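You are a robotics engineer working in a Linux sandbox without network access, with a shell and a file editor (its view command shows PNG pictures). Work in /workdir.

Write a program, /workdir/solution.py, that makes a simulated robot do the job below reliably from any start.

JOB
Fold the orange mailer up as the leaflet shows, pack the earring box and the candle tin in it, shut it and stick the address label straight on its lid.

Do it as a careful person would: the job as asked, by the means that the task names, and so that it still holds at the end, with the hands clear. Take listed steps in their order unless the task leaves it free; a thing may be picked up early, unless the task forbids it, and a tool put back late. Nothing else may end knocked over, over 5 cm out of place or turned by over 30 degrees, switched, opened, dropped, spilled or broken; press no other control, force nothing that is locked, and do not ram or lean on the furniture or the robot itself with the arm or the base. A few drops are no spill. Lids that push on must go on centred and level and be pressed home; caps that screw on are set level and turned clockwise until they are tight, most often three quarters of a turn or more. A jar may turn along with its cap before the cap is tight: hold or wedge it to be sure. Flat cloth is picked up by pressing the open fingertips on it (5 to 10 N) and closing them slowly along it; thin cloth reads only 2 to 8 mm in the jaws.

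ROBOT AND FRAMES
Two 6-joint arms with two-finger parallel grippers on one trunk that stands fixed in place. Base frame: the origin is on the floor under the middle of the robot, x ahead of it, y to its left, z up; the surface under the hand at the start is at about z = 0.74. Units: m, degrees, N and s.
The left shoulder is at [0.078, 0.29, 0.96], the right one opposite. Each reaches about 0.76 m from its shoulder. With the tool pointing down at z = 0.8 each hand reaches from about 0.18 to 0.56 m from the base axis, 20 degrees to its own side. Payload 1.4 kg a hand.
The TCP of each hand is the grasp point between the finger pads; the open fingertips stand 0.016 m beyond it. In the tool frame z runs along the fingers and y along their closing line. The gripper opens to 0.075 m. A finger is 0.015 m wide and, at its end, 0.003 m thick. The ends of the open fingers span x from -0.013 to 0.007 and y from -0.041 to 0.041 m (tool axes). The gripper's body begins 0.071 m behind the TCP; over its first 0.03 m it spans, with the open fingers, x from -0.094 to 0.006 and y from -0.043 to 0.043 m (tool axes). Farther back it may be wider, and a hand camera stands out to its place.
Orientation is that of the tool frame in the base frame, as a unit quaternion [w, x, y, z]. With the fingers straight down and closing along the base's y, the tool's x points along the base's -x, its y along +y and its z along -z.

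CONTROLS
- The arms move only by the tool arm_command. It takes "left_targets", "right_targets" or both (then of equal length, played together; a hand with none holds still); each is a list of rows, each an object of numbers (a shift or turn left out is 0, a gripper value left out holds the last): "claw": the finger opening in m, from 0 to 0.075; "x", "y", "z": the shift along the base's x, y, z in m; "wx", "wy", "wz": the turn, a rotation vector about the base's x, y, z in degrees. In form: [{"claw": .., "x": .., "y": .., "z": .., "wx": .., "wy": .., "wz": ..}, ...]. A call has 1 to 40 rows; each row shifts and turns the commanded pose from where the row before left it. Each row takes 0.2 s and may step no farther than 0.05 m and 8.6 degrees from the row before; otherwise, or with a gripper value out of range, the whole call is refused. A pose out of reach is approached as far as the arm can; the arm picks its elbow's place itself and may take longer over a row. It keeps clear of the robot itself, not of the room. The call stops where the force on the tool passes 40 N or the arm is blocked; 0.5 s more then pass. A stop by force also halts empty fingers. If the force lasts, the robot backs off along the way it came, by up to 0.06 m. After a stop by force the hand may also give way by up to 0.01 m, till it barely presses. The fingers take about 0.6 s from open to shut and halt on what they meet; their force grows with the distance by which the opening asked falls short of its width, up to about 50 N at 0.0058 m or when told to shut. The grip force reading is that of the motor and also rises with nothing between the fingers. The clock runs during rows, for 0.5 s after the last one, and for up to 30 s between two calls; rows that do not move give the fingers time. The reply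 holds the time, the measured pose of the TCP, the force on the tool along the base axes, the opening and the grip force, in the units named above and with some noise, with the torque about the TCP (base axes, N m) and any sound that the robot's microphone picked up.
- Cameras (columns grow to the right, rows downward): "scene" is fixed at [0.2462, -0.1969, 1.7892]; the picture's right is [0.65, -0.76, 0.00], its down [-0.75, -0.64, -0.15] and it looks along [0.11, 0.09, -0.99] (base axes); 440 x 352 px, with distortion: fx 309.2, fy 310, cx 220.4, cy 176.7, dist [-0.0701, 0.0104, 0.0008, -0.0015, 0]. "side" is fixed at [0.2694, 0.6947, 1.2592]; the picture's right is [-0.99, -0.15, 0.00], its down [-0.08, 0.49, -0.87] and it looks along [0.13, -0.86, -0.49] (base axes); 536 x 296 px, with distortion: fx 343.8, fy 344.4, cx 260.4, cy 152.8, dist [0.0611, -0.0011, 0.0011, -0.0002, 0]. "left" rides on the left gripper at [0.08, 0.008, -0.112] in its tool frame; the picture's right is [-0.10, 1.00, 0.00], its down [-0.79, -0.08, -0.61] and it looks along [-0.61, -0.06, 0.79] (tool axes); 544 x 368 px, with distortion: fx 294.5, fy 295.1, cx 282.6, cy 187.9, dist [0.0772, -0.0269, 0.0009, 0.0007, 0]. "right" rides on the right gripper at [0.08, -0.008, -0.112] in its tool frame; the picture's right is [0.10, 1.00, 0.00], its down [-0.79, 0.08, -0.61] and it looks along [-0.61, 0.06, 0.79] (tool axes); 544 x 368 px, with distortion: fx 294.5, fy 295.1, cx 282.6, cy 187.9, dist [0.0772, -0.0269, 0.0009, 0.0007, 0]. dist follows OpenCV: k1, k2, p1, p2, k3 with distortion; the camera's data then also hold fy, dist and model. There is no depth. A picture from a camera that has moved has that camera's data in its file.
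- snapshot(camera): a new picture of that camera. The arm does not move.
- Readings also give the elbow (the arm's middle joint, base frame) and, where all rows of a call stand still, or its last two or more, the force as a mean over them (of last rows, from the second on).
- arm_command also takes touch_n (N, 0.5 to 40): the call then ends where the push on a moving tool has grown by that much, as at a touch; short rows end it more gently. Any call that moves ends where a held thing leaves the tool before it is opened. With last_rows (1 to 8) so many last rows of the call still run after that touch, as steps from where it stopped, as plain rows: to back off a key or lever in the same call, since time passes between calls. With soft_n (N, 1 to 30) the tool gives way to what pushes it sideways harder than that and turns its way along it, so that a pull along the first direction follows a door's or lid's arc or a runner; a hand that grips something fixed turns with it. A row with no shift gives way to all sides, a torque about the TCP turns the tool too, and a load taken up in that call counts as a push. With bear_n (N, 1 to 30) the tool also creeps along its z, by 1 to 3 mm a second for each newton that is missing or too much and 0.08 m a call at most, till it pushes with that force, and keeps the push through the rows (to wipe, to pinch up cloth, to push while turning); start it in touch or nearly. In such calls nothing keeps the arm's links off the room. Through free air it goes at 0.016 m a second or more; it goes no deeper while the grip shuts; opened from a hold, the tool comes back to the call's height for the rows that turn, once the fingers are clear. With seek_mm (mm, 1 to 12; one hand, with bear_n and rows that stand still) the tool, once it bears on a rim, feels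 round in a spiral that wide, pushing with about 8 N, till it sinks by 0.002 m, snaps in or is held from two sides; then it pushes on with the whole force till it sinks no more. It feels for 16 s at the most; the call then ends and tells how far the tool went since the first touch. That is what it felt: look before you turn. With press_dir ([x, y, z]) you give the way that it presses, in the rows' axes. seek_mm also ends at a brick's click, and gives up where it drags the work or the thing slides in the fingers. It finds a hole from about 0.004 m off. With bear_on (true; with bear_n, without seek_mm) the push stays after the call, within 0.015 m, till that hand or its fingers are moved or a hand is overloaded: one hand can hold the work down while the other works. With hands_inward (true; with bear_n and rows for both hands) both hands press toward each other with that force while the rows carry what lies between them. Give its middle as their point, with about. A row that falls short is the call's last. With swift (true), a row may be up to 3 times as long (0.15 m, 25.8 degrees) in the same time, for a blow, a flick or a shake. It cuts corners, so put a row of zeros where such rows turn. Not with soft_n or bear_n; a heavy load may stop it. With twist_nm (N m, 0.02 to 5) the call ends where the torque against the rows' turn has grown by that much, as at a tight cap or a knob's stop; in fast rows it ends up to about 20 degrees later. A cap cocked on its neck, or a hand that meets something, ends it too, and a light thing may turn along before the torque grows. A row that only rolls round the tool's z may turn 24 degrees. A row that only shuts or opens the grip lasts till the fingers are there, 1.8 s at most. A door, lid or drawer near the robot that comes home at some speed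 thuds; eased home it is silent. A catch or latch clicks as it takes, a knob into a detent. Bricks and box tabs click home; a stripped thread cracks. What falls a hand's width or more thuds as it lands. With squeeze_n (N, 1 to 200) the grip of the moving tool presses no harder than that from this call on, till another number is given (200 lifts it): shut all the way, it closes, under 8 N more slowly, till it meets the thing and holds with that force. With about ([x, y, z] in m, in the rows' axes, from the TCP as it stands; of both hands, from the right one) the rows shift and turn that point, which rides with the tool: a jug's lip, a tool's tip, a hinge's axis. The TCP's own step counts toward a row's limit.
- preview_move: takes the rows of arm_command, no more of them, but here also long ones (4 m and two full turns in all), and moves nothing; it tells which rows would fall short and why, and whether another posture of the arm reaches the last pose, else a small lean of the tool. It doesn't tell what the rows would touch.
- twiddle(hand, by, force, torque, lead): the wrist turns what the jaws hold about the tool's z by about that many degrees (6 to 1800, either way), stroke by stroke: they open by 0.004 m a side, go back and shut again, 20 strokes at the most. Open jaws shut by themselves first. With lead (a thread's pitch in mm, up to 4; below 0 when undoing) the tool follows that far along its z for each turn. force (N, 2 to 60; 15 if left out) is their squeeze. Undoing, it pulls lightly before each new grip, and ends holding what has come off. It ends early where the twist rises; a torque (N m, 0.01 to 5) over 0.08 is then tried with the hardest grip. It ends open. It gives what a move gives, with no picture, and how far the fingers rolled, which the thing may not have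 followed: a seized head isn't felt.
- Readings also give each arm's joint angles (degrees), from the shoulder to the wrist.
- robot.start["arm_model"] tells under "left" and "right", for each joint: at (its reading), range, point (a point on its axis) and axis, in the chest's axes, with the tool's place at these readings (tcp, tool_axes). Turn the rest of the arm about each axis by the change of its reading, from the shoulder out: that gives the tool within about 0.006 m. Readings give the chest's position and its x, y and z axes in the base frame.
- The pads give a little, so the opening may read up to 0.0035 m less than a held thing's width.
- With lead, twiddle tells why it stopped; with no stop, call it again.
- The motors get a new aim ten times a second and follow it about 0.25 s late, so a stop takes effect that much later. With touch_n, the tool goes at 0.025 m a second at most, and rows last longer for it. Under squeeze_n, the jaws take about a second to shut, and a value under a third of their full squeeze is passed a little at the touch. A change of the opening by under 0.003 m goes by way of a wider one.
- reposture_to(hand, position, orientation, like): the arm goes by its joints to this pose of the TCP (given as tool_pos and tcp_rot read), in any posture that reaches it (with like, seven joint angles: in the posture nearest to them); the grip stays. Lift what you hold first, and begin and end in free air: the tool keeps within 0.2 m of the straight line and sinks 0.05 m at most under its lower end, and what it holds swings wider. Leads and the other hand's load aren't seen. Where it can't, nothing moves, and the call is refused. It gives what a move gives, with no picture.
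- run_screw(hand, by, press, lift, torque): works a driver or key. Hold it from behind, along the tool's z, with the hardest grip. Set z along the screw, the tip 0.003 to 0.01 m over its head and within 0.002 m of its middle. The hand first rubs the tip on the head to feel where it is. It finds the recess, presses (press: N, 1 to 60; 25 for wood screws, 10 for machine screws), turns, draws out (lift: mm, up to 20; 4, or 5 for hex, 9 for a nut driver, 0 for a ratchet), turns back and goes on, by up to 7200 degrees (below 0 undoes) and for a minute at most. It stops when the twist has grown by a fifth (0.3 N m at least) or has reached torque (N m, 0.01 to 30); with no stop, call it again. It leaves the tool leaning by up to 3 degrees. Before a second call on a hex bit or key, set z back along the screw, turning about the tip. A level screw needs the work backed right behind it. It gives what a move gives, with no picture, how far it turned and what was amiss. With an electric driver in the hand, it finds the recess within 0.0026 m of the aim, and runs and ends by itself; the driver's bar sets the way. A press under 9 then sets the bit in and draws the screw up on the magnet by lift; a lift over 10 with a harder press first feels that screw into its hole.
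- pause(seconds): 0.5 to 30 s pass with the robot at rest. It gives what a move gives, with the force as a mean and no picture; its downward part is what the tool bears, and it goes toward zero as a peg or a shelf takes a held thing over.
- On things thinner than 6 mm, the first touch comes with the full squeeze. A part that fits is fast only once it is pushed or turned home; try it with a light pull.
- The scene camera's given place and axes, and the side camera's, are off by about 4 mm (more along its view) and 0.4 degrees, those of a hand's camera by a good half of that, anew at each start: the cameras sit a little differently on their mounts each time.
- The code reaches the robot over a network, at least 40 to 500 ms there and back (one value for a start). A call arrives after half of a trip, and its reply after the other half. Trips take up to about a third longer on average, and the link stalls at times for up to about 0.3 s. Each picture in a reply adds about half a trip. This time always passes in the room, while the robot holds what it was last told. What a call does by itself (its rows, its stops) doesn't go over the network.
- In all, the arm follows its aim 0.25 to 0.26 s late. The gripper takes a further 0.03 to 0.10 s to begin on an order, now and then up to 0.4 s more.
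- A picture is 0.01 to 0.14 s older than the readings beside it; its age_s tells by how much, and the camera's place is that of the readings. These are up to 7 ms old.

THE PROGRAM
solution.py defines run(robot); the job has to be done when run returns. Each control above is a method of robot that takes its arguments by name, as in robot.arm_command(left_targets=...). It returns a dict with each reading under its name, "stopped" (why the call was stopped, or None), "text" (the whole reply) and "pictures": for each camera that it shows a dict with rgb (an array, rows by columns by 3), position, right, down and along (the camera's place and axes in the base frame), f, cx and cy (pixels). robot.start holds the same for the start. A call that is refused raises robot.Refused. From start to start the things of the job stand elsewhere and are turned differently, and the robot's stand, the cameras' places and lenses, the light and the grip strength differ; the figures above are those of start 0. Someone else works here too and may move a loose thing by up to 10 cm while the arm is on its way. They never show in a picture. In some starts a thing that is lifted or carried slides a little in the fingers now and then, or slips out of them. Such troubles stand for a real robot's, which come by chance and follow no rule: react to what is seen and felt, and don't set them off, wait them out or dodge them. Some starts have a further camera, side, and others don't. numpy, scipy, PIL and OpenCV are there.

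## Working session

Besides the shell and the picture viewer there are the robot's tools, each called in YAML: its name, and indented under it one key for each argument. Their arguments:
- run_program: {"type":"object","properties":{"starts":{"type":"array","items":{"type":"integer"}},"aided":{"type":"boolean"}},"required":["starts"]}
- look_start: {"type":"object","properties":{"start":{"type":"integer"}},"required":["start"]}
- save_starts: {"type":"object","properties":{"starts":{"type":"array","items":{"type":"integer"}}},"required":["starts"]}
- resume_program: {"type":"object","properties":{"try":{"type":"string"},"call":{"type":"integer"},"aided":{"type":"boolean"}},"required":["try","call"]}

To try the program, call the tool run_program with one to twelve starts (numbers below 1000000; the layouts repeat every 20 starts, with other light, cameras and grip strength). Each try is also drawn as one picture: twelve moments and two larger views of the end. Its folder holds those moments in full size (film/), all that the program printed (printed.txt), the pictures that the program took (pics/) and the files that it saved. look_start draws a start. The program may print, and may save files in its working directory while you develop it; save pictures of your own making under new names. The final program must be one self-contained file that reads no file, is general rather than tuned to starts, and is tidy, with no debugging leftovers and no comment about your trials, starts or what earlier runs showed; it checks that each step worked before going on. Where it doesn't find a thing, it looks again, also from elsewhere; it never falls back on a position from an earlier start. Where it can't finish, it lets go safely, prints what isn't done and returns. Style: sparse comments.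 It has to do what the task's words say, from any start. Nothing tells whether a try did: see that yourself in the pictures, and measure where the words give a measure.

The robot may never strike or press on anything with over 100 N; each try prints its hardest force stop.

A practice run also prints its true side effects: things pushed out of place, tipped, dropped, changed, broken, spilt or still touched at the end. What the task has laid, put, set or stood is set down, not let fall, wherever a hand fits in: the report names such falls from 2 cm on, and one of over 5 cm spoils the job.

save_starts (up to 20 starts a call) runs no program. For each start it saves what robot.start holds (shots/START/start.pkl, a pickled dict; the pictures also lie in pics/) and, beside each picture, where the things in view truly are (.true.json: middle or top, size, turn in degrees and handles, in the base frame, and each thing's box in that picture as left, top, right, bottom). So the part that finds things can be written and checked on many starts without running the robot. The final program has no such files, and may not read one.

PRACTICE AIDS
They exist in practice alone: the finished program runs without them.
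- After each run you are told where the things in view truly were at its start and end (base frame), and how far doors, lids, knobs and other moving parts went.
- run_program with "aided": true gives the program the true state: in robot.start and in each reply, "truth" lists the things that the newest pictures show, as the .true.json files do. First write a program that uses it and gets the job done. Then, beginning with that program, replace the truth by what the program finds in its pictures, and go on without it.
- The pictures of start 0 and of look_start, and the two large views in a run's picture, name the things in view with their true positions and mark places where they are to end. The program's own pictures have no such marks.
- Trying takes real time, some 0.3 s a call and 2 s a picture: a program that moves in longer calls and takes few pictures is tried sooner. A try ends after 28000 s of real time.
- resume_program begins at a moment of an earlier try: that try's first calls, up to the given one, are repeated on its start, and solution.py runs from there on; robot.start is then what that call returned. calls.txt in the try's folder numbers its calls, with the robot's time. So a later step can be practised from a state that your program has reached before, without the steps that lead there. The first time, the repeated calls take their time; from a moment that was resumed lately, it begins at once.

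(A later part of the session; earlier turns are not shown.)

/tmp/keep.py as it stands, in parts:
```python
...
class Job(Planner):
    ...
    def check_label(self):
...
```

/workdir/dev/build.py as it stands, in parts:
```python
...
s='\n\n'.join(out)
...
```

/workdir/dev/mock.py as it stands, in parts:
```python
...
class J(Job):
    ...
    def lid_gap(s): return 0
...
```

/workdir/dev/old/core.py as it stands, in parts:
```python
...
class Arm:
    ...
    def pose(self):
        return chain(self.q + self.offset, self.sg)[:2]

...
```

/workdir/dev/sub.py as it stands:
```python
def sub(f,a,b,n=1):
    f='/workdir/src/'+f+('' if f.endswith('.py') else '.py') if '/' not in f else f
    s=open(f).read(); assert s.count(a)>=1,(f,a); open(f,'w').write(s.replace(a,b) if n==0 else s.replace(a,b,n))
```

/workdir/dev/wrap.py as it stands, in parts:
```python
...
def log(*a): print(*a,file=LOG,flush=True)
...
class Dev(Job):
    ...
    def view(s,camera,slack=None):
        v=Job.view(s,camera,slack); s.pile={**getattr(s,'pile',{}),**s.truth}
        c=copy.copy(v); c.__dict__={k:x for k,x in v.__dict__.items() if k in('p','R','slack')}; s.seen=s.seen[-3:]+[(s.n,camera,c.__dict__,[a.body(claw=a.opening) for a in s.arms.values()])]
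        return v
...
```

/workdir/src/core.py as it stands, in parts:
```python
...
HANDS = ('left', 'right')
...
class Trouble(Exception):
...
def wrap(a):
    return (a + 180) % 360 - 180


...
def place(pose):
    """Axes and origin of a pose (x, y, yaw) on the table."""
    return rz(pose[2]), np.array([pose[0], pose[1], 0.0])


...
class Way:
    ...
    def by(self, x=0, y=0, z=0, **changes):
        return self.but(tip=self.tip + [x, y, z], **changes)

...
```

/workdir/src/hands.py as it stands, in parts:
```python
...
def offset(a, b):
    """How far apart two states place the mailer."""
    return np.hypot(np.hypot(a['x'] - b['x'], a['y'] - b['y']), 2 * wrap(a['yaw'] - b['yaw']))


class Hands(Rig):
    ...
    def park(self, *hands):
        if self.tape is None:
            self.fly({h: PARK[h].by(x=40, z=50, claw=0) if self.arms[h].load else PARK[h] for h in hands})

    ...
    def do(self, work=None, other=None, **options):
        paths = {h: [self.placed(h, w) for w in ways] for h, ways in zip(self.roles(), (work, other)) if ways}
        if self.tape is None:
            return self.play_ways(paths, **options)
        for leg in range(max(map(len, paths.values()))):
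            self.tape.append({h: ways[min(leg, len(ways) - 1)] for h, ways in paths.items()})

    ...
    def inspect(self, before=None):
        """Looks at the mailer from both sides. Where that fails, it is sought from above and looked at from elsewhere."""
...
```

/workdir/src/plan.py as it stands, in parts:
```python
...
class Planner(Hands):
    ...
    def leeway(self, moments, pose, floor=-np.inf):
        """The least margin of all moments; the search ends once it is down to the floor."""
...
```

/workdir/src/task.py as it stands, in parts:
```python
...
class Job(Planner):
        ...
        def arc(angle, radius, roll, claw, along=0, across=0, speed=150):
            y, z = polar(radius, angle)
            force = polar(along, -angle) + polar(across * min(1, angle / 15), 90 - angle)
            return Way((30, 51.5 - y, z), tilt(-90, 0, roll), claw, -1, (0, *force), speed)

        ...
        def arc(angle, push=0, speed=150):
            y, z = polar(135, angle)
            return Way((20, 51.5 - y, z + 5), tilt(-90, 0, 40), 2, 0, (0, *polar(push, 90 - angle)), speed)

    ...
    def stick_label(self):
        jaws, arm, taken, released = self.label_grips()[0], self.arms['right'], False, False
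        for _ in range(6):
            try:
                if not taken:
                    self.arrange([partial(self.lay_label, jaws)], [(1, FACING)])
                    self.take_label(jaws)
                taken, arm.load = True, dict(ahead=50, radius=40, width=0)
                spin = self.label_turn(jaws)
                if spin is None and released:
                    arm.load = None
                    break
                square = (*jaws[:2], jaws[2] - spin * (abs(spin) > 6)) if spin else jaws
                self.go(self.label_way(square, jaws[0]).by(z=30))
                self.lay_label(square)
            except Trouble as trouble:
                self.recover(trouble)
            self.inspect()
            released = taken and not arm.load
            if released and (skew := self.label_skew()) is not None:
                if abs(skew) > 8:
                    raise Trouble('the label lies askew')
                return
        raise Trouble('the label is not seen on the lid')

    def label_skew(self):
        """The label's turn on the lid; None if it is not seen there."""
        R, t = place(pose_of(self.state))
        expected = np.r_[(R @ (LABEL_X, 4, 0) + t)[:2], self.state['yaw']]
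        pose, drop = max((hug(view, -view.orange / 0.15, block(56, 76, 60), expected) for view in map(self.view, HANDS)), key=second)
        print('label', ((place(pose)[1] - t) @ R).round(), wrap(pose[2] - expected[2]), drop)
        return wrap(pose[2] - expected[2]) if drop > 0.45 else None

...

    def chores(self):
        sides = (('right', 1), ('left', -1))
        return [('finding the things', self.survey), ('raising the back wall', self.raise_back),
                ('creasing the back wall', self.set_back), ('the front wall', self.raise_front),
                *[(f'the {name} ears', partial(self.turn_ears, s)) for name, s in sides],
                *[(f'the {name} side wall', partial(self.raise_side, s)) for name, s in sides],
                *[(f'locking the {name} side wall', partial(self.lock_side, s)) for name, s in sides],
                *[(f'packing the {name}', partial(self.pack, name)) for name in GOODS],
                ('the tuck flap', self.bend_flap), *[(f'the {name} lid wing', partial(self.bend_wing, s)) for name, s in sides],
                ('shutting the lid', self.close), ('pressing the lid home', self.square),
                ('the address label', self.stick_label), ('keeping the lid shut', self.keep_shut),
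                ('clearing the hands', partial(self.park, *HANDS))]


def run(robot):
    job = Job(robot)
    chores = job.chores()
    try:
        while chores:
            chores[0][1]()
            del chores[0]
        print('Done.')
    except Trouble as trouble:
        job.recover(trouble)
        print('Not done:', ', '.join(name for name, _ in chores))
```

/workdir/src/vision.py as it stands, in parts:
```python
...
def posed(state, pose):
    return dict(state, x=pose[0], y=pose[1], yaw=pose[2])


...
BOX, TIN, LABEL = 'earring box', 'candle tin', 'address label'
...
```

```bash
cd /workdir; ls v/ | head -40; cat src/hands.py
```

```text
a.png
b.png
s0_left.png
s0_right.png
s0_scene.png
s0_side.png
scenes0.png
scenes1.png
tops.png
from vision import *

# ---------------------------------------------------------------- moving and looking round the mailer

PARK = {h: Way((165, SIDE[h] * 230, 225), tilt(-90, 10), 40) for h in HANDS}
FLAT = dict({name: 0.0 for name in NAMES[1:]}, x=420, y=0, yaw=0, on_back=True)
SURVEY = {'left': [(420, 320, 0), (560, 220, 0), (330, 420, 0), (330, 150, 0), (560, 420, 0), (450, 0, 0)],
          'right': [(450, -300, 40), (570, -280, 40), (330, -300, 40), (450, -120, 40)]}
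AIMS = np.array([tilt(*a) for a in np.random.default_rng(0).uniform((-220, -35, -45), (40, 40, 45), (4000, 3))])


class Moved(Trouble):
    pass


def offset(a, b):
    """How far apart two states place the mailer."""
    return np.hypot(np.hypot(a['x'] - b['x'], a['y'] - b['y']), 2 * wrap(a['yaw'] - b['yaw']))


class Hands(Rig):
    """Waypoints are given in the mailer's frame for the right hand at work; with s = -1 they are mirrored."""

    def __init__(self, robot):
        super().__init__(robot)
        self.state, self.things, self.s = dict(FLAT), {}, 1
        self.room = self.scene = self.tape = self.doubt = self.alarm = None
        self.grips, self.packed, self.locked = {}, {}, set()

    # ------------------------------------------------ moves

    def roles(self):
        """The working hand and the other one."""
        return HANDS[::-self.s]

    def placed(self, hand, way):
        """A hand that holds the mailer keeps to the pose at which it took it."""
        return (way if self.s > 0 else way.mirrored()).moved(*place(self.grips.get(hand, pose_of(self.state))))

    def clearance(self, taking=None):
        """A measure of a body's distance from all that stands about, except from goods being taken and their table."""
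        boxes = TRUNK + [box for state in (self.state, self.doubt) if state for box in panel_boxes(shape(state))]
        boxes += [(rz(pose[2]), np.array([*pose[:2], 9]), np.array([28, 24, 9])) for n, pose in self.things.items()
                  if n in GOODS and n != taking]
        solids = stack(boxes)

        def clear(body):
            (x, y, z), radii = body[0].T, body[1]
            around = self.room.gaps(body[0]) if self.room else np.min([z - 80, 600 + 0.45 * z - x, y + 410], 0)
            return min(gap(body, solids), (np.minimum(around, z + 30 * bool(taking)) - radii).min())
        return clear

    def fly(self, goals, margin=20):
        """Free travel to waypoints in the world; a hand that is in the way is parked first."""
        clear = self.clearance()
        for hand in goals:
            arm = self.arms[hand]
            out = Way(arm.tip(), arm.forward(arm.q)[1], arm.claw, speed=120).back(40)
            q, room = arm.inverse(out.p, out.R)
            if room > 3 and not arm.lost and clear(arm.body()) < min(8, clear(arm.body(q)) - 8):
                self.play_ways({hand: [out]})
        ends = {h: self.arms[h].laden(self.arms[h].inverse(w.p, w.R)[0], w.claw) for h, w in goals.items()}
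        leader = next(iter(goals))
        other = HANDS[leader == 'left']
        busy = other in self.grips or self.arms[other].load
        if not busy and apart(ends[leader], self.arms[other].body()) < (15 if other in goals else 40):
            self.travel({other: PARK[other].but(claw=self.arms[other].claw)}, clear, margin)
        self.travel(goals, clear, margin)

    def park(self, *hands):
        if self.tape is None:
            self.fly({h: PARK[h].by(x=40, z=50, claw=0) if self.arms[h].load else PARK[h] for h in hands})

    def play_ways(self, paths, settle=False, firm=False, **options):
        """With firm, the hand is meant to press hard and a stop by force is no trouble."""
        stop = self.move(paths, **options)
        if stop and not (firm and 'force' in stop):
            raise Trouble(f'a move was stopped: {stop}')
        if settle:
            free = {h: ways[-1] for h, ways in paths.items() if h not in self.grips and not ways[-1].force.any()}
            if any(norm(self.arms[h].tip(way.finger) - way.tip) > 12 for h, way in free.items()):
                raise Moved('a hand has met something on its way')
            self.settle(*free)

    def go(self, work=None, other=None):
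        if self.tape is not None:
            return self.do(work and [work], other and [other])
        self.fly({h: self.placed(h, w) for h, w in zip(self.roles()[::-1], (other, work)) if w})

    def do(self, work=None, other=None, **options):
        paths = {h: [self.placed(h, w) for w in ways] for h, ways in zip(self.roles(), (work, other)) if ways}
        if self.tape is None:
            return self.play_ways(paths, **options)
        for leg in range(max(map(len, paths.values()))):
            self.tape.append({h: ways[min(leg, len(ways) - 1)] for h, ways in paths.items()})

    def pinched(self, hand, what):
        if self.tape is None and self.arms[hand].opening < 1:
            raise Trouble(f'the {what} is not between the fingers')

    def recover(self, trouble):
        """Backs the hands out along their fingers, the one that holds the mailer last, after setting down what they carry."""
        print(trouble)
        order = sorted(HANDS, key=lambda hand: hand in self.grips)
        self.tape, self.grips, clear = None, {}, self.clearance()
        for hand in order:
            arm = self.arms[hand]
            try:
                if arm.lost:
                    self.anchor(arm)
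                here = Way(arm.tip(), arm.forward(arm.q)[1], arm.claw, speed=60)
                if arm.load and not arm.load['width']:
                    # the label would cling to an opened finger, so it is kept
                    self.move({hand: [here.by(z=max(110 - here.tip[2], 10))]})
                    continue
                if arm.load and not arm.dropped():
                    self.move({hand: [here.but(tip=(*here.tip[:2], 4), speed=25)]}, touch_n=8)
                    here = here.but(tip=arm.tip())
                elif clear(arm.body()) > 15 and not arm.push.any():
                    arm.load = None
                    continue
                arm.load, here = None, here.but(claw=min(arm.opening + 26, 75) if arm.opening > 4 or arm.claw < 1 else arm.claw)
                self.move({hand: [here]}, hold=3)
                self.move({hand: [here.back(25).by(z=np.clip(80 - here.tip[2], 15, 60)), here.back(40).by(z=max(95 - here.tip[2], 20))]},
                          squeeze_n=200)
            except Trouble as further:
                print(further)

    def wait(self, seconds):
        if self.tape is None:
            self.call('pause', seconds=seconds)

    def expect(self, **angles):
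        """Notes the creases' new angles; a name that ends in _ means the working hand's side."""
        self.state = {**self.state, **{self.crease(n): a for n, a in angles.items()}}
        if self.tape is not None:
            self.tape.append({'card': shape(self.state)})

    def crease(self, name):
        return name[:-1].replace('_', ' ') + '-+'[self.s > 0] if name.endswith('_') else name

    def angle(self, name):
        return self.state[self.crease(name)]

    # ------------------------------------------------ pictures

    def view(self, camera, slack=None):
        picture = self.call('snapshot', camera=camera)['pictures'][camera]
        bodies = [a.body(claw=a.opening) for a in self.arms.values()]
        if camera == 'scene':
            return View(picture, *(self.scene or camera_of(picture)), bodies, slack or (0.5, 0.03))
        arm = self.arms[camera]
        return View(picture, *arm.camera(joints_of(arm, picture), arm.drag), bodies, slack or (0.7, 0.12))

    def vantages(self, hand, target, distances, other, ray=None, margin=45):
        """Free poses from which the hand's camera sees the target, those that look along the ray first."""
        arm, clear = self.arms[hand], self.clearance()
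        rays = AIMS @ arm.lens[1] @ [0, -0.17, 0.985]
        order = np.argsort(-rays @ ray) if ray is not None else np.arange(len(rays))
        for k in order[rays[order, 2] < (-0.5 if ray is None else max(-0.5, ray[2]))][:1500]:
            eye = target - np.interp(k % 7, (0, 6), distances) * rays[k]
            way = Way(eye - AIMS[k] @ (arm.lens[0] - TIP), AIMS[k], 75)
            q, room = arm.inverse(way.p, way.R, False)
            if room > 8:
                body = arm.body(q, 75)
                sight = np.linspace(eye, target, 12)[:-3], np.zeros(9)
                if min(clear(body), apart(body, other), folded(q, arm.sg) + 20) > margin and apart(sight, other) > 10:
                    yield way, q

    def watch(self, distances=(260, 360), **aims):
        """Points the hands' cameras along (target, ray). Returns the hands that got there."""
        goals = {}
        for hand, (target, ray) in aims.items():
            arm, other = self.arms[hand], self.arms[HANDS[hand == 'left']]
            if arm.load:
                continue
            there = goals.get(other.name, PARK[other.name] if other.name in aims else None)
            body = other.body(other.inverse(there.p, there.R)[0], 75) if there else other.body()
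            options = list(islice(self.vantages(hand, np.array(target, float), distances, body, np.array(ray)), 6))
            if options:
                goals[hand] = min(options, key=lambda option: norm(option[1] - arm.q))[0]
        if goals:
            self.fly(goals)
            self.wait(0.5)
        return list(goals)

    def sweep(self, hand):
        """The fixed camera's view, then the hand's views of its part of the table."""
        yield self.view('scene')
        for spot in SURVEY[hand]:
            if self.watch((330, 420), **{hand: (spot, (0.3, 0, -1))}):
                yield self.view(hand)

    def hinges(self):
        """The creases that can still move."""
        fast = [n + '-+'[s > 0] for s in self.locked for n in ('outer', 'top', 'inner', 'front ear', 'back ear')]
        return [n for n in NAMES[1:] if n not in fast]

    def judge(self, views, state, loose):
        """Fits a guess of the state. Returns its score, the state and the share of the edges that were found."""
        slack = {n: 14 if n in loose else 4 if state[n] > 3 else 0.7 for n in self.hinges()}
        views = [copy.copy(v) for v in views]
        state = fit(views, state, dict(x=12, y=12, yaw=6), (22, 16, 11))[0]
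        state, evidence = fit(views, state, dict(slack, x=8, y=8, yaw=4), (12, 8, 5, 3, 2))
        found, sought = sum(evidence['found'].values()), sum(evidence['sought'].values())
        if state['lid'] > 60 and any(shows_goods(view, state) for view in views):
            found = 0
        return found - 0.6 * (sought - found) + match(views, state) / 100, state, found / (sought + 30)

    def look(self, *hands, before=None, loose=()):
        """Measures the mailer. Creases that should have changed since the state before may have stayed behind."""
        if self.tape is not None:
            return
        views, before = [self.view(camera) for camera in ('scene',) + hands], before or self.state
        changed = [n for n in self.hinges() if abs(self.state[n] - before[n]) > 14]
        standing = bool(self.state['back'] > 30 and self.state['lid'] < 40)
        loose = changed + [self.crease(n) for n in loose] + ['back'] * standing
        groups = [changed] * (len(changed) > 1) + [[n] for n in changed]
        changes = [{'back': self.state['back'] + sway} for sway in (-12, 12) if standing]
        changes += [{n: before[n] for n in self.hinges() + ['x', 'y', 'yaw', 'on_back']}] * bool(changed)
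        changes += [{n: before[n] + share * (self.state[n] - before[n]) for n in group} for group in groups for share in (0, 0.5, 1)]

        def weigh(*guesses):
            best = max((self.judge(views, guess, loose) for guess in guesses), key=first)
            best = max(best, self.judge(views, best[1], loose), key=first) if changed else best
            for change in changes:
                if any(abs(best[1][n] - change[n]) > 6 for n in change if n in PANELS):
                    rival = self.judge(views, {**best[1], **change}, loose)
                    best = rival if rival[0] > best[0] + 12 else best
            return best

        best = weigh(self.state)
        guesses = [self.state] + [before] * bool(changed) + [dict(self.state, on_back=not self.state['on_back'])] * standing
        for view in views:
            if best[2] < 0.55 or norm(pose_of(best[1])[:2] - pose_of(self.state)[:2]) > 25 and view is views[0]:
                found = [find_mailer(view, guess, guess['yaw'] + np.arange(-60, 61, 6)) for guess in guesses]
                best = max(best, weigh(*filter(None, found)), key=first) if any(found) else best
        if best[2] < 0.4:
            raise Trouble('the mailer does not look as it should')
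        self.state, self.doubt = best[1], None

    def inspect(self, before=None):
        """Looks at the mailer from both sides. Where that fails, it is sought from above and looked at from elsewhere."""
        for ahead, inward in ((0.3, 0.6), (0.6, 0.3), (0, 0.4)):
            self.doubt = before
            middle = place(pose_of(self.state))[1] + [0, 0, 30]
            try:
                return self.look(*self.watch(**{h: (middle, (ahead, -inward * SIDE[h], -0.75)) for h in HANDS}), before=before)
            except Trouble as trouble:
                self.recover(trouble)
            self.park(*HANDS)
            view = self.view('scene')
            flags = (False, True) if self.state['back'] > 30 else (True,)
            guesses = [find_mailer(view, dict(self.state, on_back=flag), range(-180, 180, 6)) for flag in flags]
            self.state = max(filter(None, guesses), key=lambda guess: self.judge([view], guess, ())[0], default=self.state)
        raise Trouble('the mailer has been lost from sight')

    def confirm(self, *hands):
        """Makes sure that the mailer is still in its place. With a hand's view, its new measures are kept."""
        if self.tape is not None:
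            return
        known = self.state
        try:
            self.look(*hands)
        except Trouble:
            # a mailer that the fixed camera finds nowhere lies hidden under the hands
            if hands:
                raise
        moved = offset(self.state, known) > 15
        # an alarm that a closer look has proved false is not raised again
        if moved and not (self.alarm and offset(self.alarm, known) < 7):
            self.alarm = known
            raise Moved('the mailer has been moved')
        self.state = self.state if hands and not moved else known

    # ------------------------------------------------ survey

    def locate_blank(self):
        for view in self.sweep('left'):
            state = find_mailer(view, FLAT, range(-180, 180, 5))
            if state:
                return fit([view], state, dict(x=20, y=20, yaw=10))[0]
        raise Trouble('the flat mailer is nowhere to be seen')

    def sights(self, hand):
        """Fits the hand's camera to the blank from widely different postures."""
        arm, R, t = self.arms[hand], *place(pose_of(self.state))
        ways, joints = zip(*islice(self.vantages(hand, t + R @ [0, 40, 0], (250, 400), self.arms[HANDS[hand == 'left']].body()), 120))
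        distance, order = norm(np.array(joints)[:, None] - np.array(joints)), []
        while len(order) < min(10, len(ways)):
            order.append(distance[order].min(0).argmax() if order else distance.sum(0).argmin())
        found = []
        for k in sorted(order[:6], key=lambda k: joints[k][5]) + order[6:]:
            self.fly({hand: ways[k]}, 35)
            self.wait(0.5)
            view = self.view(hand, (25, 5))
            evidence = fit([view], self.state, {}, (30, 22, 15, 10, 6, 4, 2.5, 2, 2))[1]
            if sum(evidence['found'].values()) > max(90, 0.7 * sum(evidence['sought'].values())):
                found.append((arm, arm.q.copy(), arm.drag.copy(), view, weight_of(evidence)))
            if len(found) == 6:
                break
        return found

    def survey(self):
        """Calibrates the arms and the fixed camera on the flat blank, and maps the table."""
        self.fly(PARK, 35)
        self.state = self.locate_blank()
        for _ in range(3):
            fixed, sights, seen = [self.view('scene', (5, 0.4))], [], self.state
            self.room = Room(fixed, [], seen, {})
            for hand in HANDS:
                sights.append(self.sights(hand))
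                fixed.append(self.view('scene'))
                self.fly({hand: PARK[hand]}, 35)
            self.state = self.locate_blank()
            if norm(pose_of(self.state)[:2] - pose_of(seen)[:2]) < 4 and min(map(len, sights)) >= 3:
                pose, misfit = calibrate(list(self.arms.values()), sights[0] + sights[1], pose_of(seen))
                if misfit < 2:
                    break
        else:
            raise Trouble('the cameras could not be calibrated on the mailer')
        self.state = posed(seen, pose)
        fit(fixed[:1], self.state, {}, (22, 15, 8, 4, 2.5, 2))
        self.scene = fixed[0].p, fixed[0].R
        for view in fixed:
            view.p, view.R = self.scene
        others = [self.view(h) for h in self.watch((330, 420), **{h: (SURVEY[h][0], (0.3, 0, -1)) for h in HANDS})]
        fixed.append(self.view('scene'))
        self.room = Room(fixed, others, self.state, {})
        for name in GOODS + (LABEL,):
            self.seek(name, fixed[:2] + others)
        self.room = Room(fixed, others, self.state, self.things)

    def seek(self, name, views=()):
        """Finds a thing on the table, in the given views or else in new ones."""
        allowed = (GRID[..., 0] > self.room.front) & (GRID[..., 0] < 780) & (GRID[..., 1] > self.room.right)
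        allowed &= (self.room.low < 30) | (self.room.tall < 30) if name == LABEL else GRID[..., 1] < 620
        found = [f for f in (find(view, name, allowed) for view in views) if f]
        fresh = self.sweep(HANDS[name == LABEL])
        while not found or max(f[1] for f in found) < 1.15:
            view = next(fresh, None)
            if view is None:
                break
            found += filter(None, [find(view, name, allowed)])
        if not found:
            raise Trouble(f'the {name} is nowhere to be seen')
        self.things[name] = max(found, key=second)[0]
```

```bash
cd /workdir && cat dev/sub.py | head -20; cat dev/wrap.py; python - <<'E'
import sys; sys.path.insert(0,'dev')
from sub import sub
sub('task',"""        self.do([arc(6, claw=12, speed=speed).by(*shift) for shift, speed in (((0, -20, -1), 20), ((0, -47, 6), 40), ((40, -57, 55), 100))])
""","""        # the lower finger rises as soon as it is out from under the label, or it would hook the front wall
        self.do([arc(6, claw=12, speed=speed).by(*shift) for shift, speed in (
            ((0, -15, 1), 20), ((0, -21, 8), 25), ((0, -40, 27), 50), ((40, -57, 55), 100))])
""")
sub('task',"""            released = taken and not arm.load
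            if released and (skew := self.label_skew()) is not None:
                if abs(skew) > 8:
                    raise Trouble('the label lies askew')
                return
""","""            released = taken and not arm.load
            if released and self.label_skew() is not None:
                return
""")
sub('task',"""        print('label', ((place(pose)[1] - t) @ R).round(), wrap(pose[2] - expected[2]), drop)
""","")
sub('task',"""        print('held', pose, drop)
""","")
sub('task',"""        print('left', left - pose, drop)
""","")
sub('task',"""        print('near', pose - np.r_[self.things[LABEL], 0], drop)
""","")
sub('task',"""                print('gap', hand, front, rear, ((view.p - t) @ R).round())
""","")
sub('plan',"""            if max(now) >= 0.7 * self.leeway(tapes[choice], target) - 1 - stroke:
                break
""","""            nearly = stroke and max(now) > 3 and offset(self.state, posed(self.state, target)) < 16
            if nearly or max(now) >= 0.7 * self.leeway(tapes[choice], target) - 1 - stroke:
                break
""")
E
grep -n "def hug" -A32 src/vision.py
```

```text
def sub(f,a,b,n=1):
    f='/workdir/src/'+f+('' if f.endswith('.py') else '.py') if '/' not in f else f
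    s=open(f).read(); assert s.count(a)>=1,(f,a); open(f,'w').write(s.replace(a,b) if n==0 else s.replace(a,b,n))
import pickle,glob,os,time,traceback,sys
np.set_printoptions(suppress=True,precision=0,linewidth=220)
TRUE={'front wall':'front','back wall':'back','lid':'lid','tuck flap':'flap',**{a+' '+b:c+d for a,d in(('right','+'),('left','-')) for b,c in(('front ear','front ear'),('back ear','back ear'),('outer wall','outer'),('wall top','top'),('inner wall','inner'),('lid wing','wing'))}}
SHORT={n:{'front':'F','back':'B','lid':'L','flap':'T'}.get(n) or ''.join(w[0] for w in n.split())[:2].replace('fe','f').replace('be','b')+n[-1] for n in NAMES[1:]}
LOG=open('log.txt','w')
def log(*a): print(*a,file=LOG,flush=True)
def iv(v): return '('+' '.join('%.0f'%x for x in v)+')'
class Dev(Job):
    n=0; was={}; truth={}; t=0; seen=[]
    def call(s,control,**a):
        r=Job.call(s,control,**a); s.n+=1; s.t=r.get('t',s.t)
        if 'truth' in r: s.truth={t['name']:t for t in r['truth']}
        notes=[l for l in r['text'].split('\n') if not l.startswith(('t:','left_','right_','chest','truth','stops so far','stopped')) and 'joints allow' not in l and l.strip()]
        if control!='snapshot' and (r['stopped'] or notes): log('  !',s.n,r['stopped'],*[x[:150] for x in notes])
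        if control!='snapshot': s.reply=r
        now={k:np.array(t['centre'][:2])*1000 for k,t in s.truth.items() if k in('orange mailer',BOX,TIN)}
        for k,p in now.items():
            if k in s.was and norm(p-s.was[k])>25 and not s.grips and not any(a.load or a.push.any() for a in s.arms.values()): log('  JUMP',s.n,k,iv(p-s.was[k]))
        s.was={**s.was,**now}
        return r
    def angles(s): return {v:s.truth['orange mailer '+k]['now'] for k,v in TRUE.items() if 'orange mailer '+k in s.truth}
    def true_pose(s):
        m=s.truth.get('orange mailer'); b=s.truth.get('orange mailer back wall')
        if not m: return None
        if m['tilt']>4 and b and b['centre'][2]<0.746 and (l:=s.truth.get('orange mailer lid')):
            d=np.subtract(l['centre'],b['centre'])[:2]; yaw=heading(d)-90
            return np.r_[np.array(b['centre'][:2])*1000-80.4*d/norm(d),yaw]
        return np.r_[np.array(m['centre'][:2])*1000,m['yaw']]
    shown={}
    def real(s,full=True):
        p=s.true_pose(); e=pose_of(s.state); m=s.truth.get('orange mailer')
        o='' if p is None else iv(np.r_[((p-e)*[1,1,0]@rz(e[2]))[:2],wrap(p[2]-e[2])])+(' t%d'%m['tilt'] if m['tilt']>2 else '')
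        return o+' '+' '.join('%s%.0f'%(SHORT[n],a) for n,a in s.angles().items() if abs(a-s.shown.get(n,0))>(1.2 if n[:3] in('top','inn','bac') else 2.5) or full and abs(a)>2.5)
    def play_ways(s,paths,**k):
        try: Job.play_ways(s,paths,**k)
        finally:
            R,t=place(pose_of(s.state)); o=[]
            for h,w in paths.items():
                a=s.arms[h]; w=w[-1]; er=unturn(a.forward(a.q)[1]@w.R.T)@R; o.append('%s%s e%s F%s o%.1f'%(h[0],iv((w.tip-t)@R),iv((a.tip(w.finger)-w.tip)@R)+('r'+iv(er))*bool(norm(er)>1.5),iv(np.array(s.reply[h+'_wrist_force'])@R),a.opening))
            log('   ',s.n,*o,'|',s.real(False)); s.shown={**s.shown,**{n:a for n,a in s.angles().items() if abs(a-s.shown.get(n,0))>(1.2 if n[:3] in('top','inn','bac') else 2.5)}}
    def view(s,camera,slack=None):
        v=Job.view(s,camera,slack); s.pile={**getattr(s,'pile',{}),**s.truth}
        c=copy.copy(v); c.__dict__={k:x for k,x in v.__dict__.items() if k in('p','R','slack')}; s.seen=s.seen[-3:]+[(s.n,camera,c.__dict__,[a.body(claw=a.opening) for a in s.arms.values()])]
        return v
    def look(s,*hands,**k):
        if s.tape is not None: return
        guess=s.state; s.pile={}; t0=time.process_time()
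        try: Job.look(s,*hands,**k)
        finally:
            s.truth=s.pile; A=s.angles(); p=s.true_pose()
            pickle.dump((s.seen[-1-len(hands):],guess,k,s.state,A,p,s.s),open('look%03d.pkl'%s.n,'wb'))
            log('  LOOK',s.n,*[h[0] for h in hands],iv(pose_of(s.state)),'ob'*s.state['on_back'],' '.join('%s%.0f'%(SHORT[n],s.state[n]) for n in NAMES[1:] if abs(s.state[n])>2.5),'| true',s.real(),'| cpu %.1f'%(time.process_time()-t0))
    def seek(s,name,views=()):
        Job.seek(s,name,views); t=s.truth.get(name); log('  SEEK',s.n,name,iv(s.things[name]),t and iv([*np.array(t['centre'])*1000-TABLE,t['yaw'],t['tilt']]))
    def arrange(s,stages,plans):
        Job.arrange(s,stages,plans); log('  AT',s.n,iv(pose_of(s.state)),'s',s.s,'leeway %.0f'%s.leeway(s.rehearse(s.s,*stages)[0],pose_of(s.state)))
    def shove(s,path): log('  SHOVE',s.n,iv(path[0]),iv(path[-1])); return Job.shove(s,path)
    def recover(s,trouble): log('  TROUBLE',s.n,trouble); Job.recover(s,trouble)
def run(robot):
    job=Dev(robot); first=0; start=int(re.search(r'start(\d+)',os.getcwd()).group(1))
    if RESUME:
        tr,first=RESUME[start] if isinstance(RESUME,dict) else RESUME
        class U(pickle.Unpickler):
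            def find_class(s,m,n): return globals()[n] if n in('Arm','Room') else super().find_class(m,n)
        d=pickle.load(open(f'/workdir/runs/{tr}_start{start}/job{first:02d}.pkl','rb'))
        for h,a in d.pop('arms').items(): job.arms[h].__dict__.update(a)
        room=d.pop('room'); job.room=Room.__new__(Room); job.room.__dict__.update(room); job.__dict__.update(d)
    try:
        for k,(name,chore) in enumerate(job.chores()):
            if k<first: continue
            if k:
                d={a:b for a,b in job.__dict__.items() if a not in('robot','text','seen')}; d['arms']={h:a.__dict__ for h,a in job.arms.items()}; d['room']=job.room.__dict__
                pickle.dump(d,open('job%02d.pkl'%k,'wb'))
            if k>LAST: break
            log('==',k,name,'call',job.n,'t %.0f cpu %.0f'%(job.t,time.process_time())); chore()
            if not k: log('  room',job.room.front,job.room.right)
        log('END',job.n,job.t); print('reached the end')
    except Trouble as trouble:
        job.recover(trouble); log('GAVE UP',name); print('gave up at',name)
    except Exception: traceback.print_exc(file=LOG); LOG.flush(); print('CRASH at',name)
318:def hug(view, cue, corners, pose, plane=(EYE, np.zeros(3))):
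319-    """Shifts and turns a convex thing until the cue drops most across its outline. Returns the pose and that drop.
320-
321-    A fourth entry of the pose adds so many percent to the thing's distance from the camera.
322-    """
323-    def drop(pose, depth):
324-        R, t = place(pose)
325-        points = (corners @ R.T + t) @ plane[0].T + plane[1]
326-        points += sum(pose[3:]) / 100 * (points.mean(0) - view.p)
327-        hull = cv2.convexHull(view.project(points).astype(np.float32))[:, 0]
328-        side = np.roll(hull, -1, 0) - hull
329-        length = norm(side) + 1e-6
330-        out = side[:, ::-1] * [1, -1] / length[:, None] * max(0.8, depth * view.f[0] / norm(points[0] - view.p))
331-        rim = hull + side * np.linspace(0.08, 0.92, 9)[:, None, None]
332-        step = np.tanh(view.at(cue, rim - out) - view.at(cue, rim + out)) * view.at(view.open, rim, 0)
333-        return np.nan_to_num(step).mean(0) @ length / length.sum()
334-
335-    moves = np.diag([1, 1, 1.5, 1][:len(pose)])
336-    for depth, step in ((4, 3), (2, 1.2), (1, 0.5), (0.7, 0.2)):
337-        for _ in range(12):
338-            tries = pose + step * np.r_[0 * moves[:1], moves, -moves]
339-            scores = [drop(p, depth) for p in tries]
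340-            if max(scores) < scores[0] + 1e-5:
341-                break
342-            pose = tries[np.argmax(scores)]
343-    return pose, drop(pose, 2)
344-
345-
346-def find_mailer(view, state, yaws):
347-    """The state moved to where the picture shows the mailer's silhouette, or None."""
348-    R, t = place(pose_of(state))
349-    local = GRID[:201, :201] - GRID[100, 100]
350-    chart = hidden(view, shape(state), local.reshape(-1, 3) @ R.T + t - [0, 0, 2], -1).reshape(201, 201).astype(np.uint8)
```

```bash
cd /workdir && python - <<'E'
import sys; sys.path.insert(0,'dev')
from sub import sub
sub('task',"""                    arm.load = None
                    break
""","""                    arm.load = None
                    return
""")
sub('task',"""        raise Trouble('the label is not seen on the lid')
""","""        raise Trouble('the label could not be stuck on')
""")
sub('task',"""    def chores(self):
""","""    def check_label(self):
        self.inspect()
        skew = self.label_skew()
        if skew is None or abs(skew) > 8:
            raise Trouble('the label is not seen lying straight on the lid')

    def chores(self):
""")
sub('task',"""                ('clearing the hands', partial(self.park, *HANDS))]
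""","""                ('checking the label', self.check_label), ('clearing the hands', partial(self.park, *HANDS))]
""")
sub('task',"""        print('Not done:', ', '.join(name for name, _ in chores))
""","""        print('Not done:', ', '.join(name for name, _ in chores))
        with suppress(Trouble):
            job.park(*HANDS)
""")
sub('dev/wrap.py',"""    def shove(s,path):""","""    def lid_gap(s): r=Job.lid_gap(s); log('  GAP',s.n,r); return r
    def label_turn(s,j): r=Job.label_turn(s,j); log('  TURN',s.n,r); return r
    def label_skew(s): r=Job.label_skew(s); log('  SKEW',s.n,r); return r
    def shove(s,path):""")
E
head -22 src/core.py; cat dev/build.py; cat dev/mock.py | head -60
```

```text
"""Folds the mailer, packs it, shuts it and labels it.

Lengths are in mm and angles in degrees. The world frame is the robot's base frame lifted to the table top.
"""
import copy
import re
from contextlib import suppress
from functools import partial
from itertools import islice, product
from operator import itemgetter

import cv2
import numpy as np
from scipy.ndimage import map_coordinates
from scipy.optimize import least_squares
from scipy.spatial.transform import Rotation

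TABLE = np.array([0, 0, 740.0])
HANDS = ('left', 'right')
SIDE = {'left': 1, 'right': -1}
EYE = np.eye(3)
first, second = itemgetter(0), itemgetter(1)
"""build.py            -> plain solution.py
build.py LAST [RESUME] -> with the logging wrapper; RESUME e.g. "('056',3)" or "{17:('056',3)}" """
import re,sys
out=[]
for n in ('core','card','vision','hands','plan','task'):
    s=open(f'/workdir/src/{n}.py').read()
    s=re.sub(r'^from (core|card|vision|hands|plan) import \*\n+','',s,flags=re.M)
    out.append(s.rstrip('\n')+'\n')
s='\n\n'.join(out)
if len(sys.argv)>1: s+='\n\nLAST=%s; RESUME=%s\n'%(sys.argv[1],sys.argv[2] if len(sys.argv)>2 else None)+open('/workdir/dev/wrap.py').read()
open('/workdir/solution.py','w').write(s); compile(s,'s','exec'); print(s.count('\n'),'lines')
import sys,pickle,time,traceback; sys.path.insert(0,'/workdir/src'); sys.path.insert(0,'/workdir/dev')
from task import *
import plan,tools,hands
np.set_printoptions(suppress=True,precision=0,linewidth=200)
class M:
    class Refused(Exception): pass
    def __init__(s,d): s.start=d; s.P={h:[*Arm(h,d).seen,75] for h in HANDS}; s.t=0; s.n=0; s.w=2.2
    def reply(s):
        r={'stopped':None,'text':'click'}; s.n+=1
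        for h,(p,R,c) in s.P.items():
            x,y,z,w=Rotation.from_matrix(R).as_quat(); r.update({h+'_tool_pos':(p+TABLE)/1000,h+'_tcp_rot':[w,x,y,z],h+'_opening':max(c,s.w)/1000})
        return r
    def arm_command(s,**k):
        for h in HANDS:
            for r in k.get(h+'_targets',()):
                p,R,c=s.P[h]; s.P[h]=[p+1000*np.array([r['x'],r['y'],r['z']]),turn([r['wx'],r['wy'],r['wz']])@R,r['claw']*1000]
                q,room=solve(*s.P[h][:2],SIDE[h])
                if min(room,(q-LIMITS[:,0]).min(),(LIMITS[:,1]-q).min())<0: s.bad=getattr(s,'bad',0)+1
        s.t+=.2*max(len(k.get(h+'_targets',())) for h in HANDS)+.8
        return s.reply()
    def pause(s,seconds): s.t+=seconds; return s.reply()
class J(Job):
    def survey(s):
        n=s.n; T=tools.truth(n); P=lambda k:np.array([*np.array(T[k]['centre'][:2])*1000,T[k]['yaw']])
        s.state=posed(FLAT,P('orange mailer')); s.things={k:P(k) for k in (BOX,TIN,LABEL)}
        pic=s.robot.start['pictures']['scene']
        s.room=Room([View(pic,*camera_of(pic),[a.body() for a in s.arms.values()],(1,1))],[],s.state,s.things)
        s.room.front=FRONT.get(n,s.room.front); s.fly(PARK)
        s.out('room',s.room.front,s.room.right,pose_of(s.state))
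    def out(s,*a):
        if V: print('   ',*a)
    def look(s,*h,**k): s.pics+=(1+len(h))*(s.tape is None)
    def confirm(s,*h): s.pics+=s.tape is None
    def view(s,*a): s.pics+=1
    def label_skew(s): return 0
    def lid_gap(s): return 0
    def label_turn(s,jaws): return 0
    def take_label(s,jaws): pass
    def settle(s,*a,**k): pass
    def seek(s,name,views=()):
        if name not in s.things: s.things[name]=np.r_[s.last[:2],0]
    def pick(s,name,hand,way,width):
        plan.find=lambda *a:(s.things[name],2); pw=s.play_ways
        def f(p,**k):
            if k.get('squeeze_n')==20: s.robot.w=width
            pw(p,**k)
        s.play_ways=f; s.out('pick',name,s.things[name],hand,round(s.ease(hand,way,name))); Job.pick(s,name,hand,way,width); del s.play_ways; s.moves+='p'
    def put(s,name,hand,way): s.out('put',way.tip); Job.put(s,name,hand,way); s.robot.w=2.2; s.last=way.tip
    def shove(s,path):
        r=Job.shove(s,path); s.out('shove',path[0],'->',pose_of(s.state),'of',path[-1]); s.moves+='s'; return r
    def why(s,moments,pose):
        R,t=place(pose); r=min((m,k,j) for k,mo in enumerate(moments) for j,m in enumerate(s.margins(mo,R,t)))
        return '%.0f #%d.%d/%d %s'%(*r,len(moments),{h[0]:w.tip.round().astype(int).tolist() for h,w in moments[r[1]][0].items()} if r[0]<ENOUGH else '')
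    def arrange(s,stages,plans):
        try: Job.arrange(s,stages,plans)
        finally:
            m=s.rehearse(s.s,*stages)[0]; l=s.leeway(list(m),pose_of(s.state)); s.moves+='%.0f '%l
            s.out('at',pose_of(s.state),'s',s.s,s.why(m,pose_of(s.state)))
    def play_ways(s,p,settle=False,**k): Job.play_ways(s,p,**k)
    def recover(s,t): raise RuntimeError(t)
```

```bash
cd /workdir; for i in 3 18; do (OMP_NUM_THREADS=1 timeout 400 python dev/mock.py $i $((i+1)) $((i/2+2)) 2>&1 | tail -8) & done; wait; python dev/build.py 20
```

```text
3 front 168 ps30 30 30 s24 24 26 26 30 30 30 p30 p21 29 25 s19 19 30  | t 798 calls 320 pics 104 cpu 14 bad 0
4 front 327 ppss30 30 30 s24 24 28 26 30 30 30 p30 p21 29 25 s19 19 30  | t 823 calls 338 pics 110 cpu 14 bad 0
3 front 168 ps30 30 30 s24 24 26 26 30 30 30 p30 p21 29 25 s19 19 30  | t 798 calls 320 pics 104 cpu 14 bad 0
18 front 321 ps30 30 30 s24 24 28 26 30 30 30 p30 p21 29 25 s18 18 29  | t 809 calls 324 pics 104 cpu 13 bad 0
19 front 210 ppss30 30 30 ps11 s27 s-1 s30 30 30 30 p30 ps28 24 s29 s18 18 28  | t 939 calls 395 pics 130 cpu 22 bad 0
11 front 180 ps24 25 25 pss25 22 s11 s30 20 30 30 p30 ps26 s28 s24 20 20 22  | t 908 calls 376 pics 122 cpu 23 bad 0
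2379 lines
```

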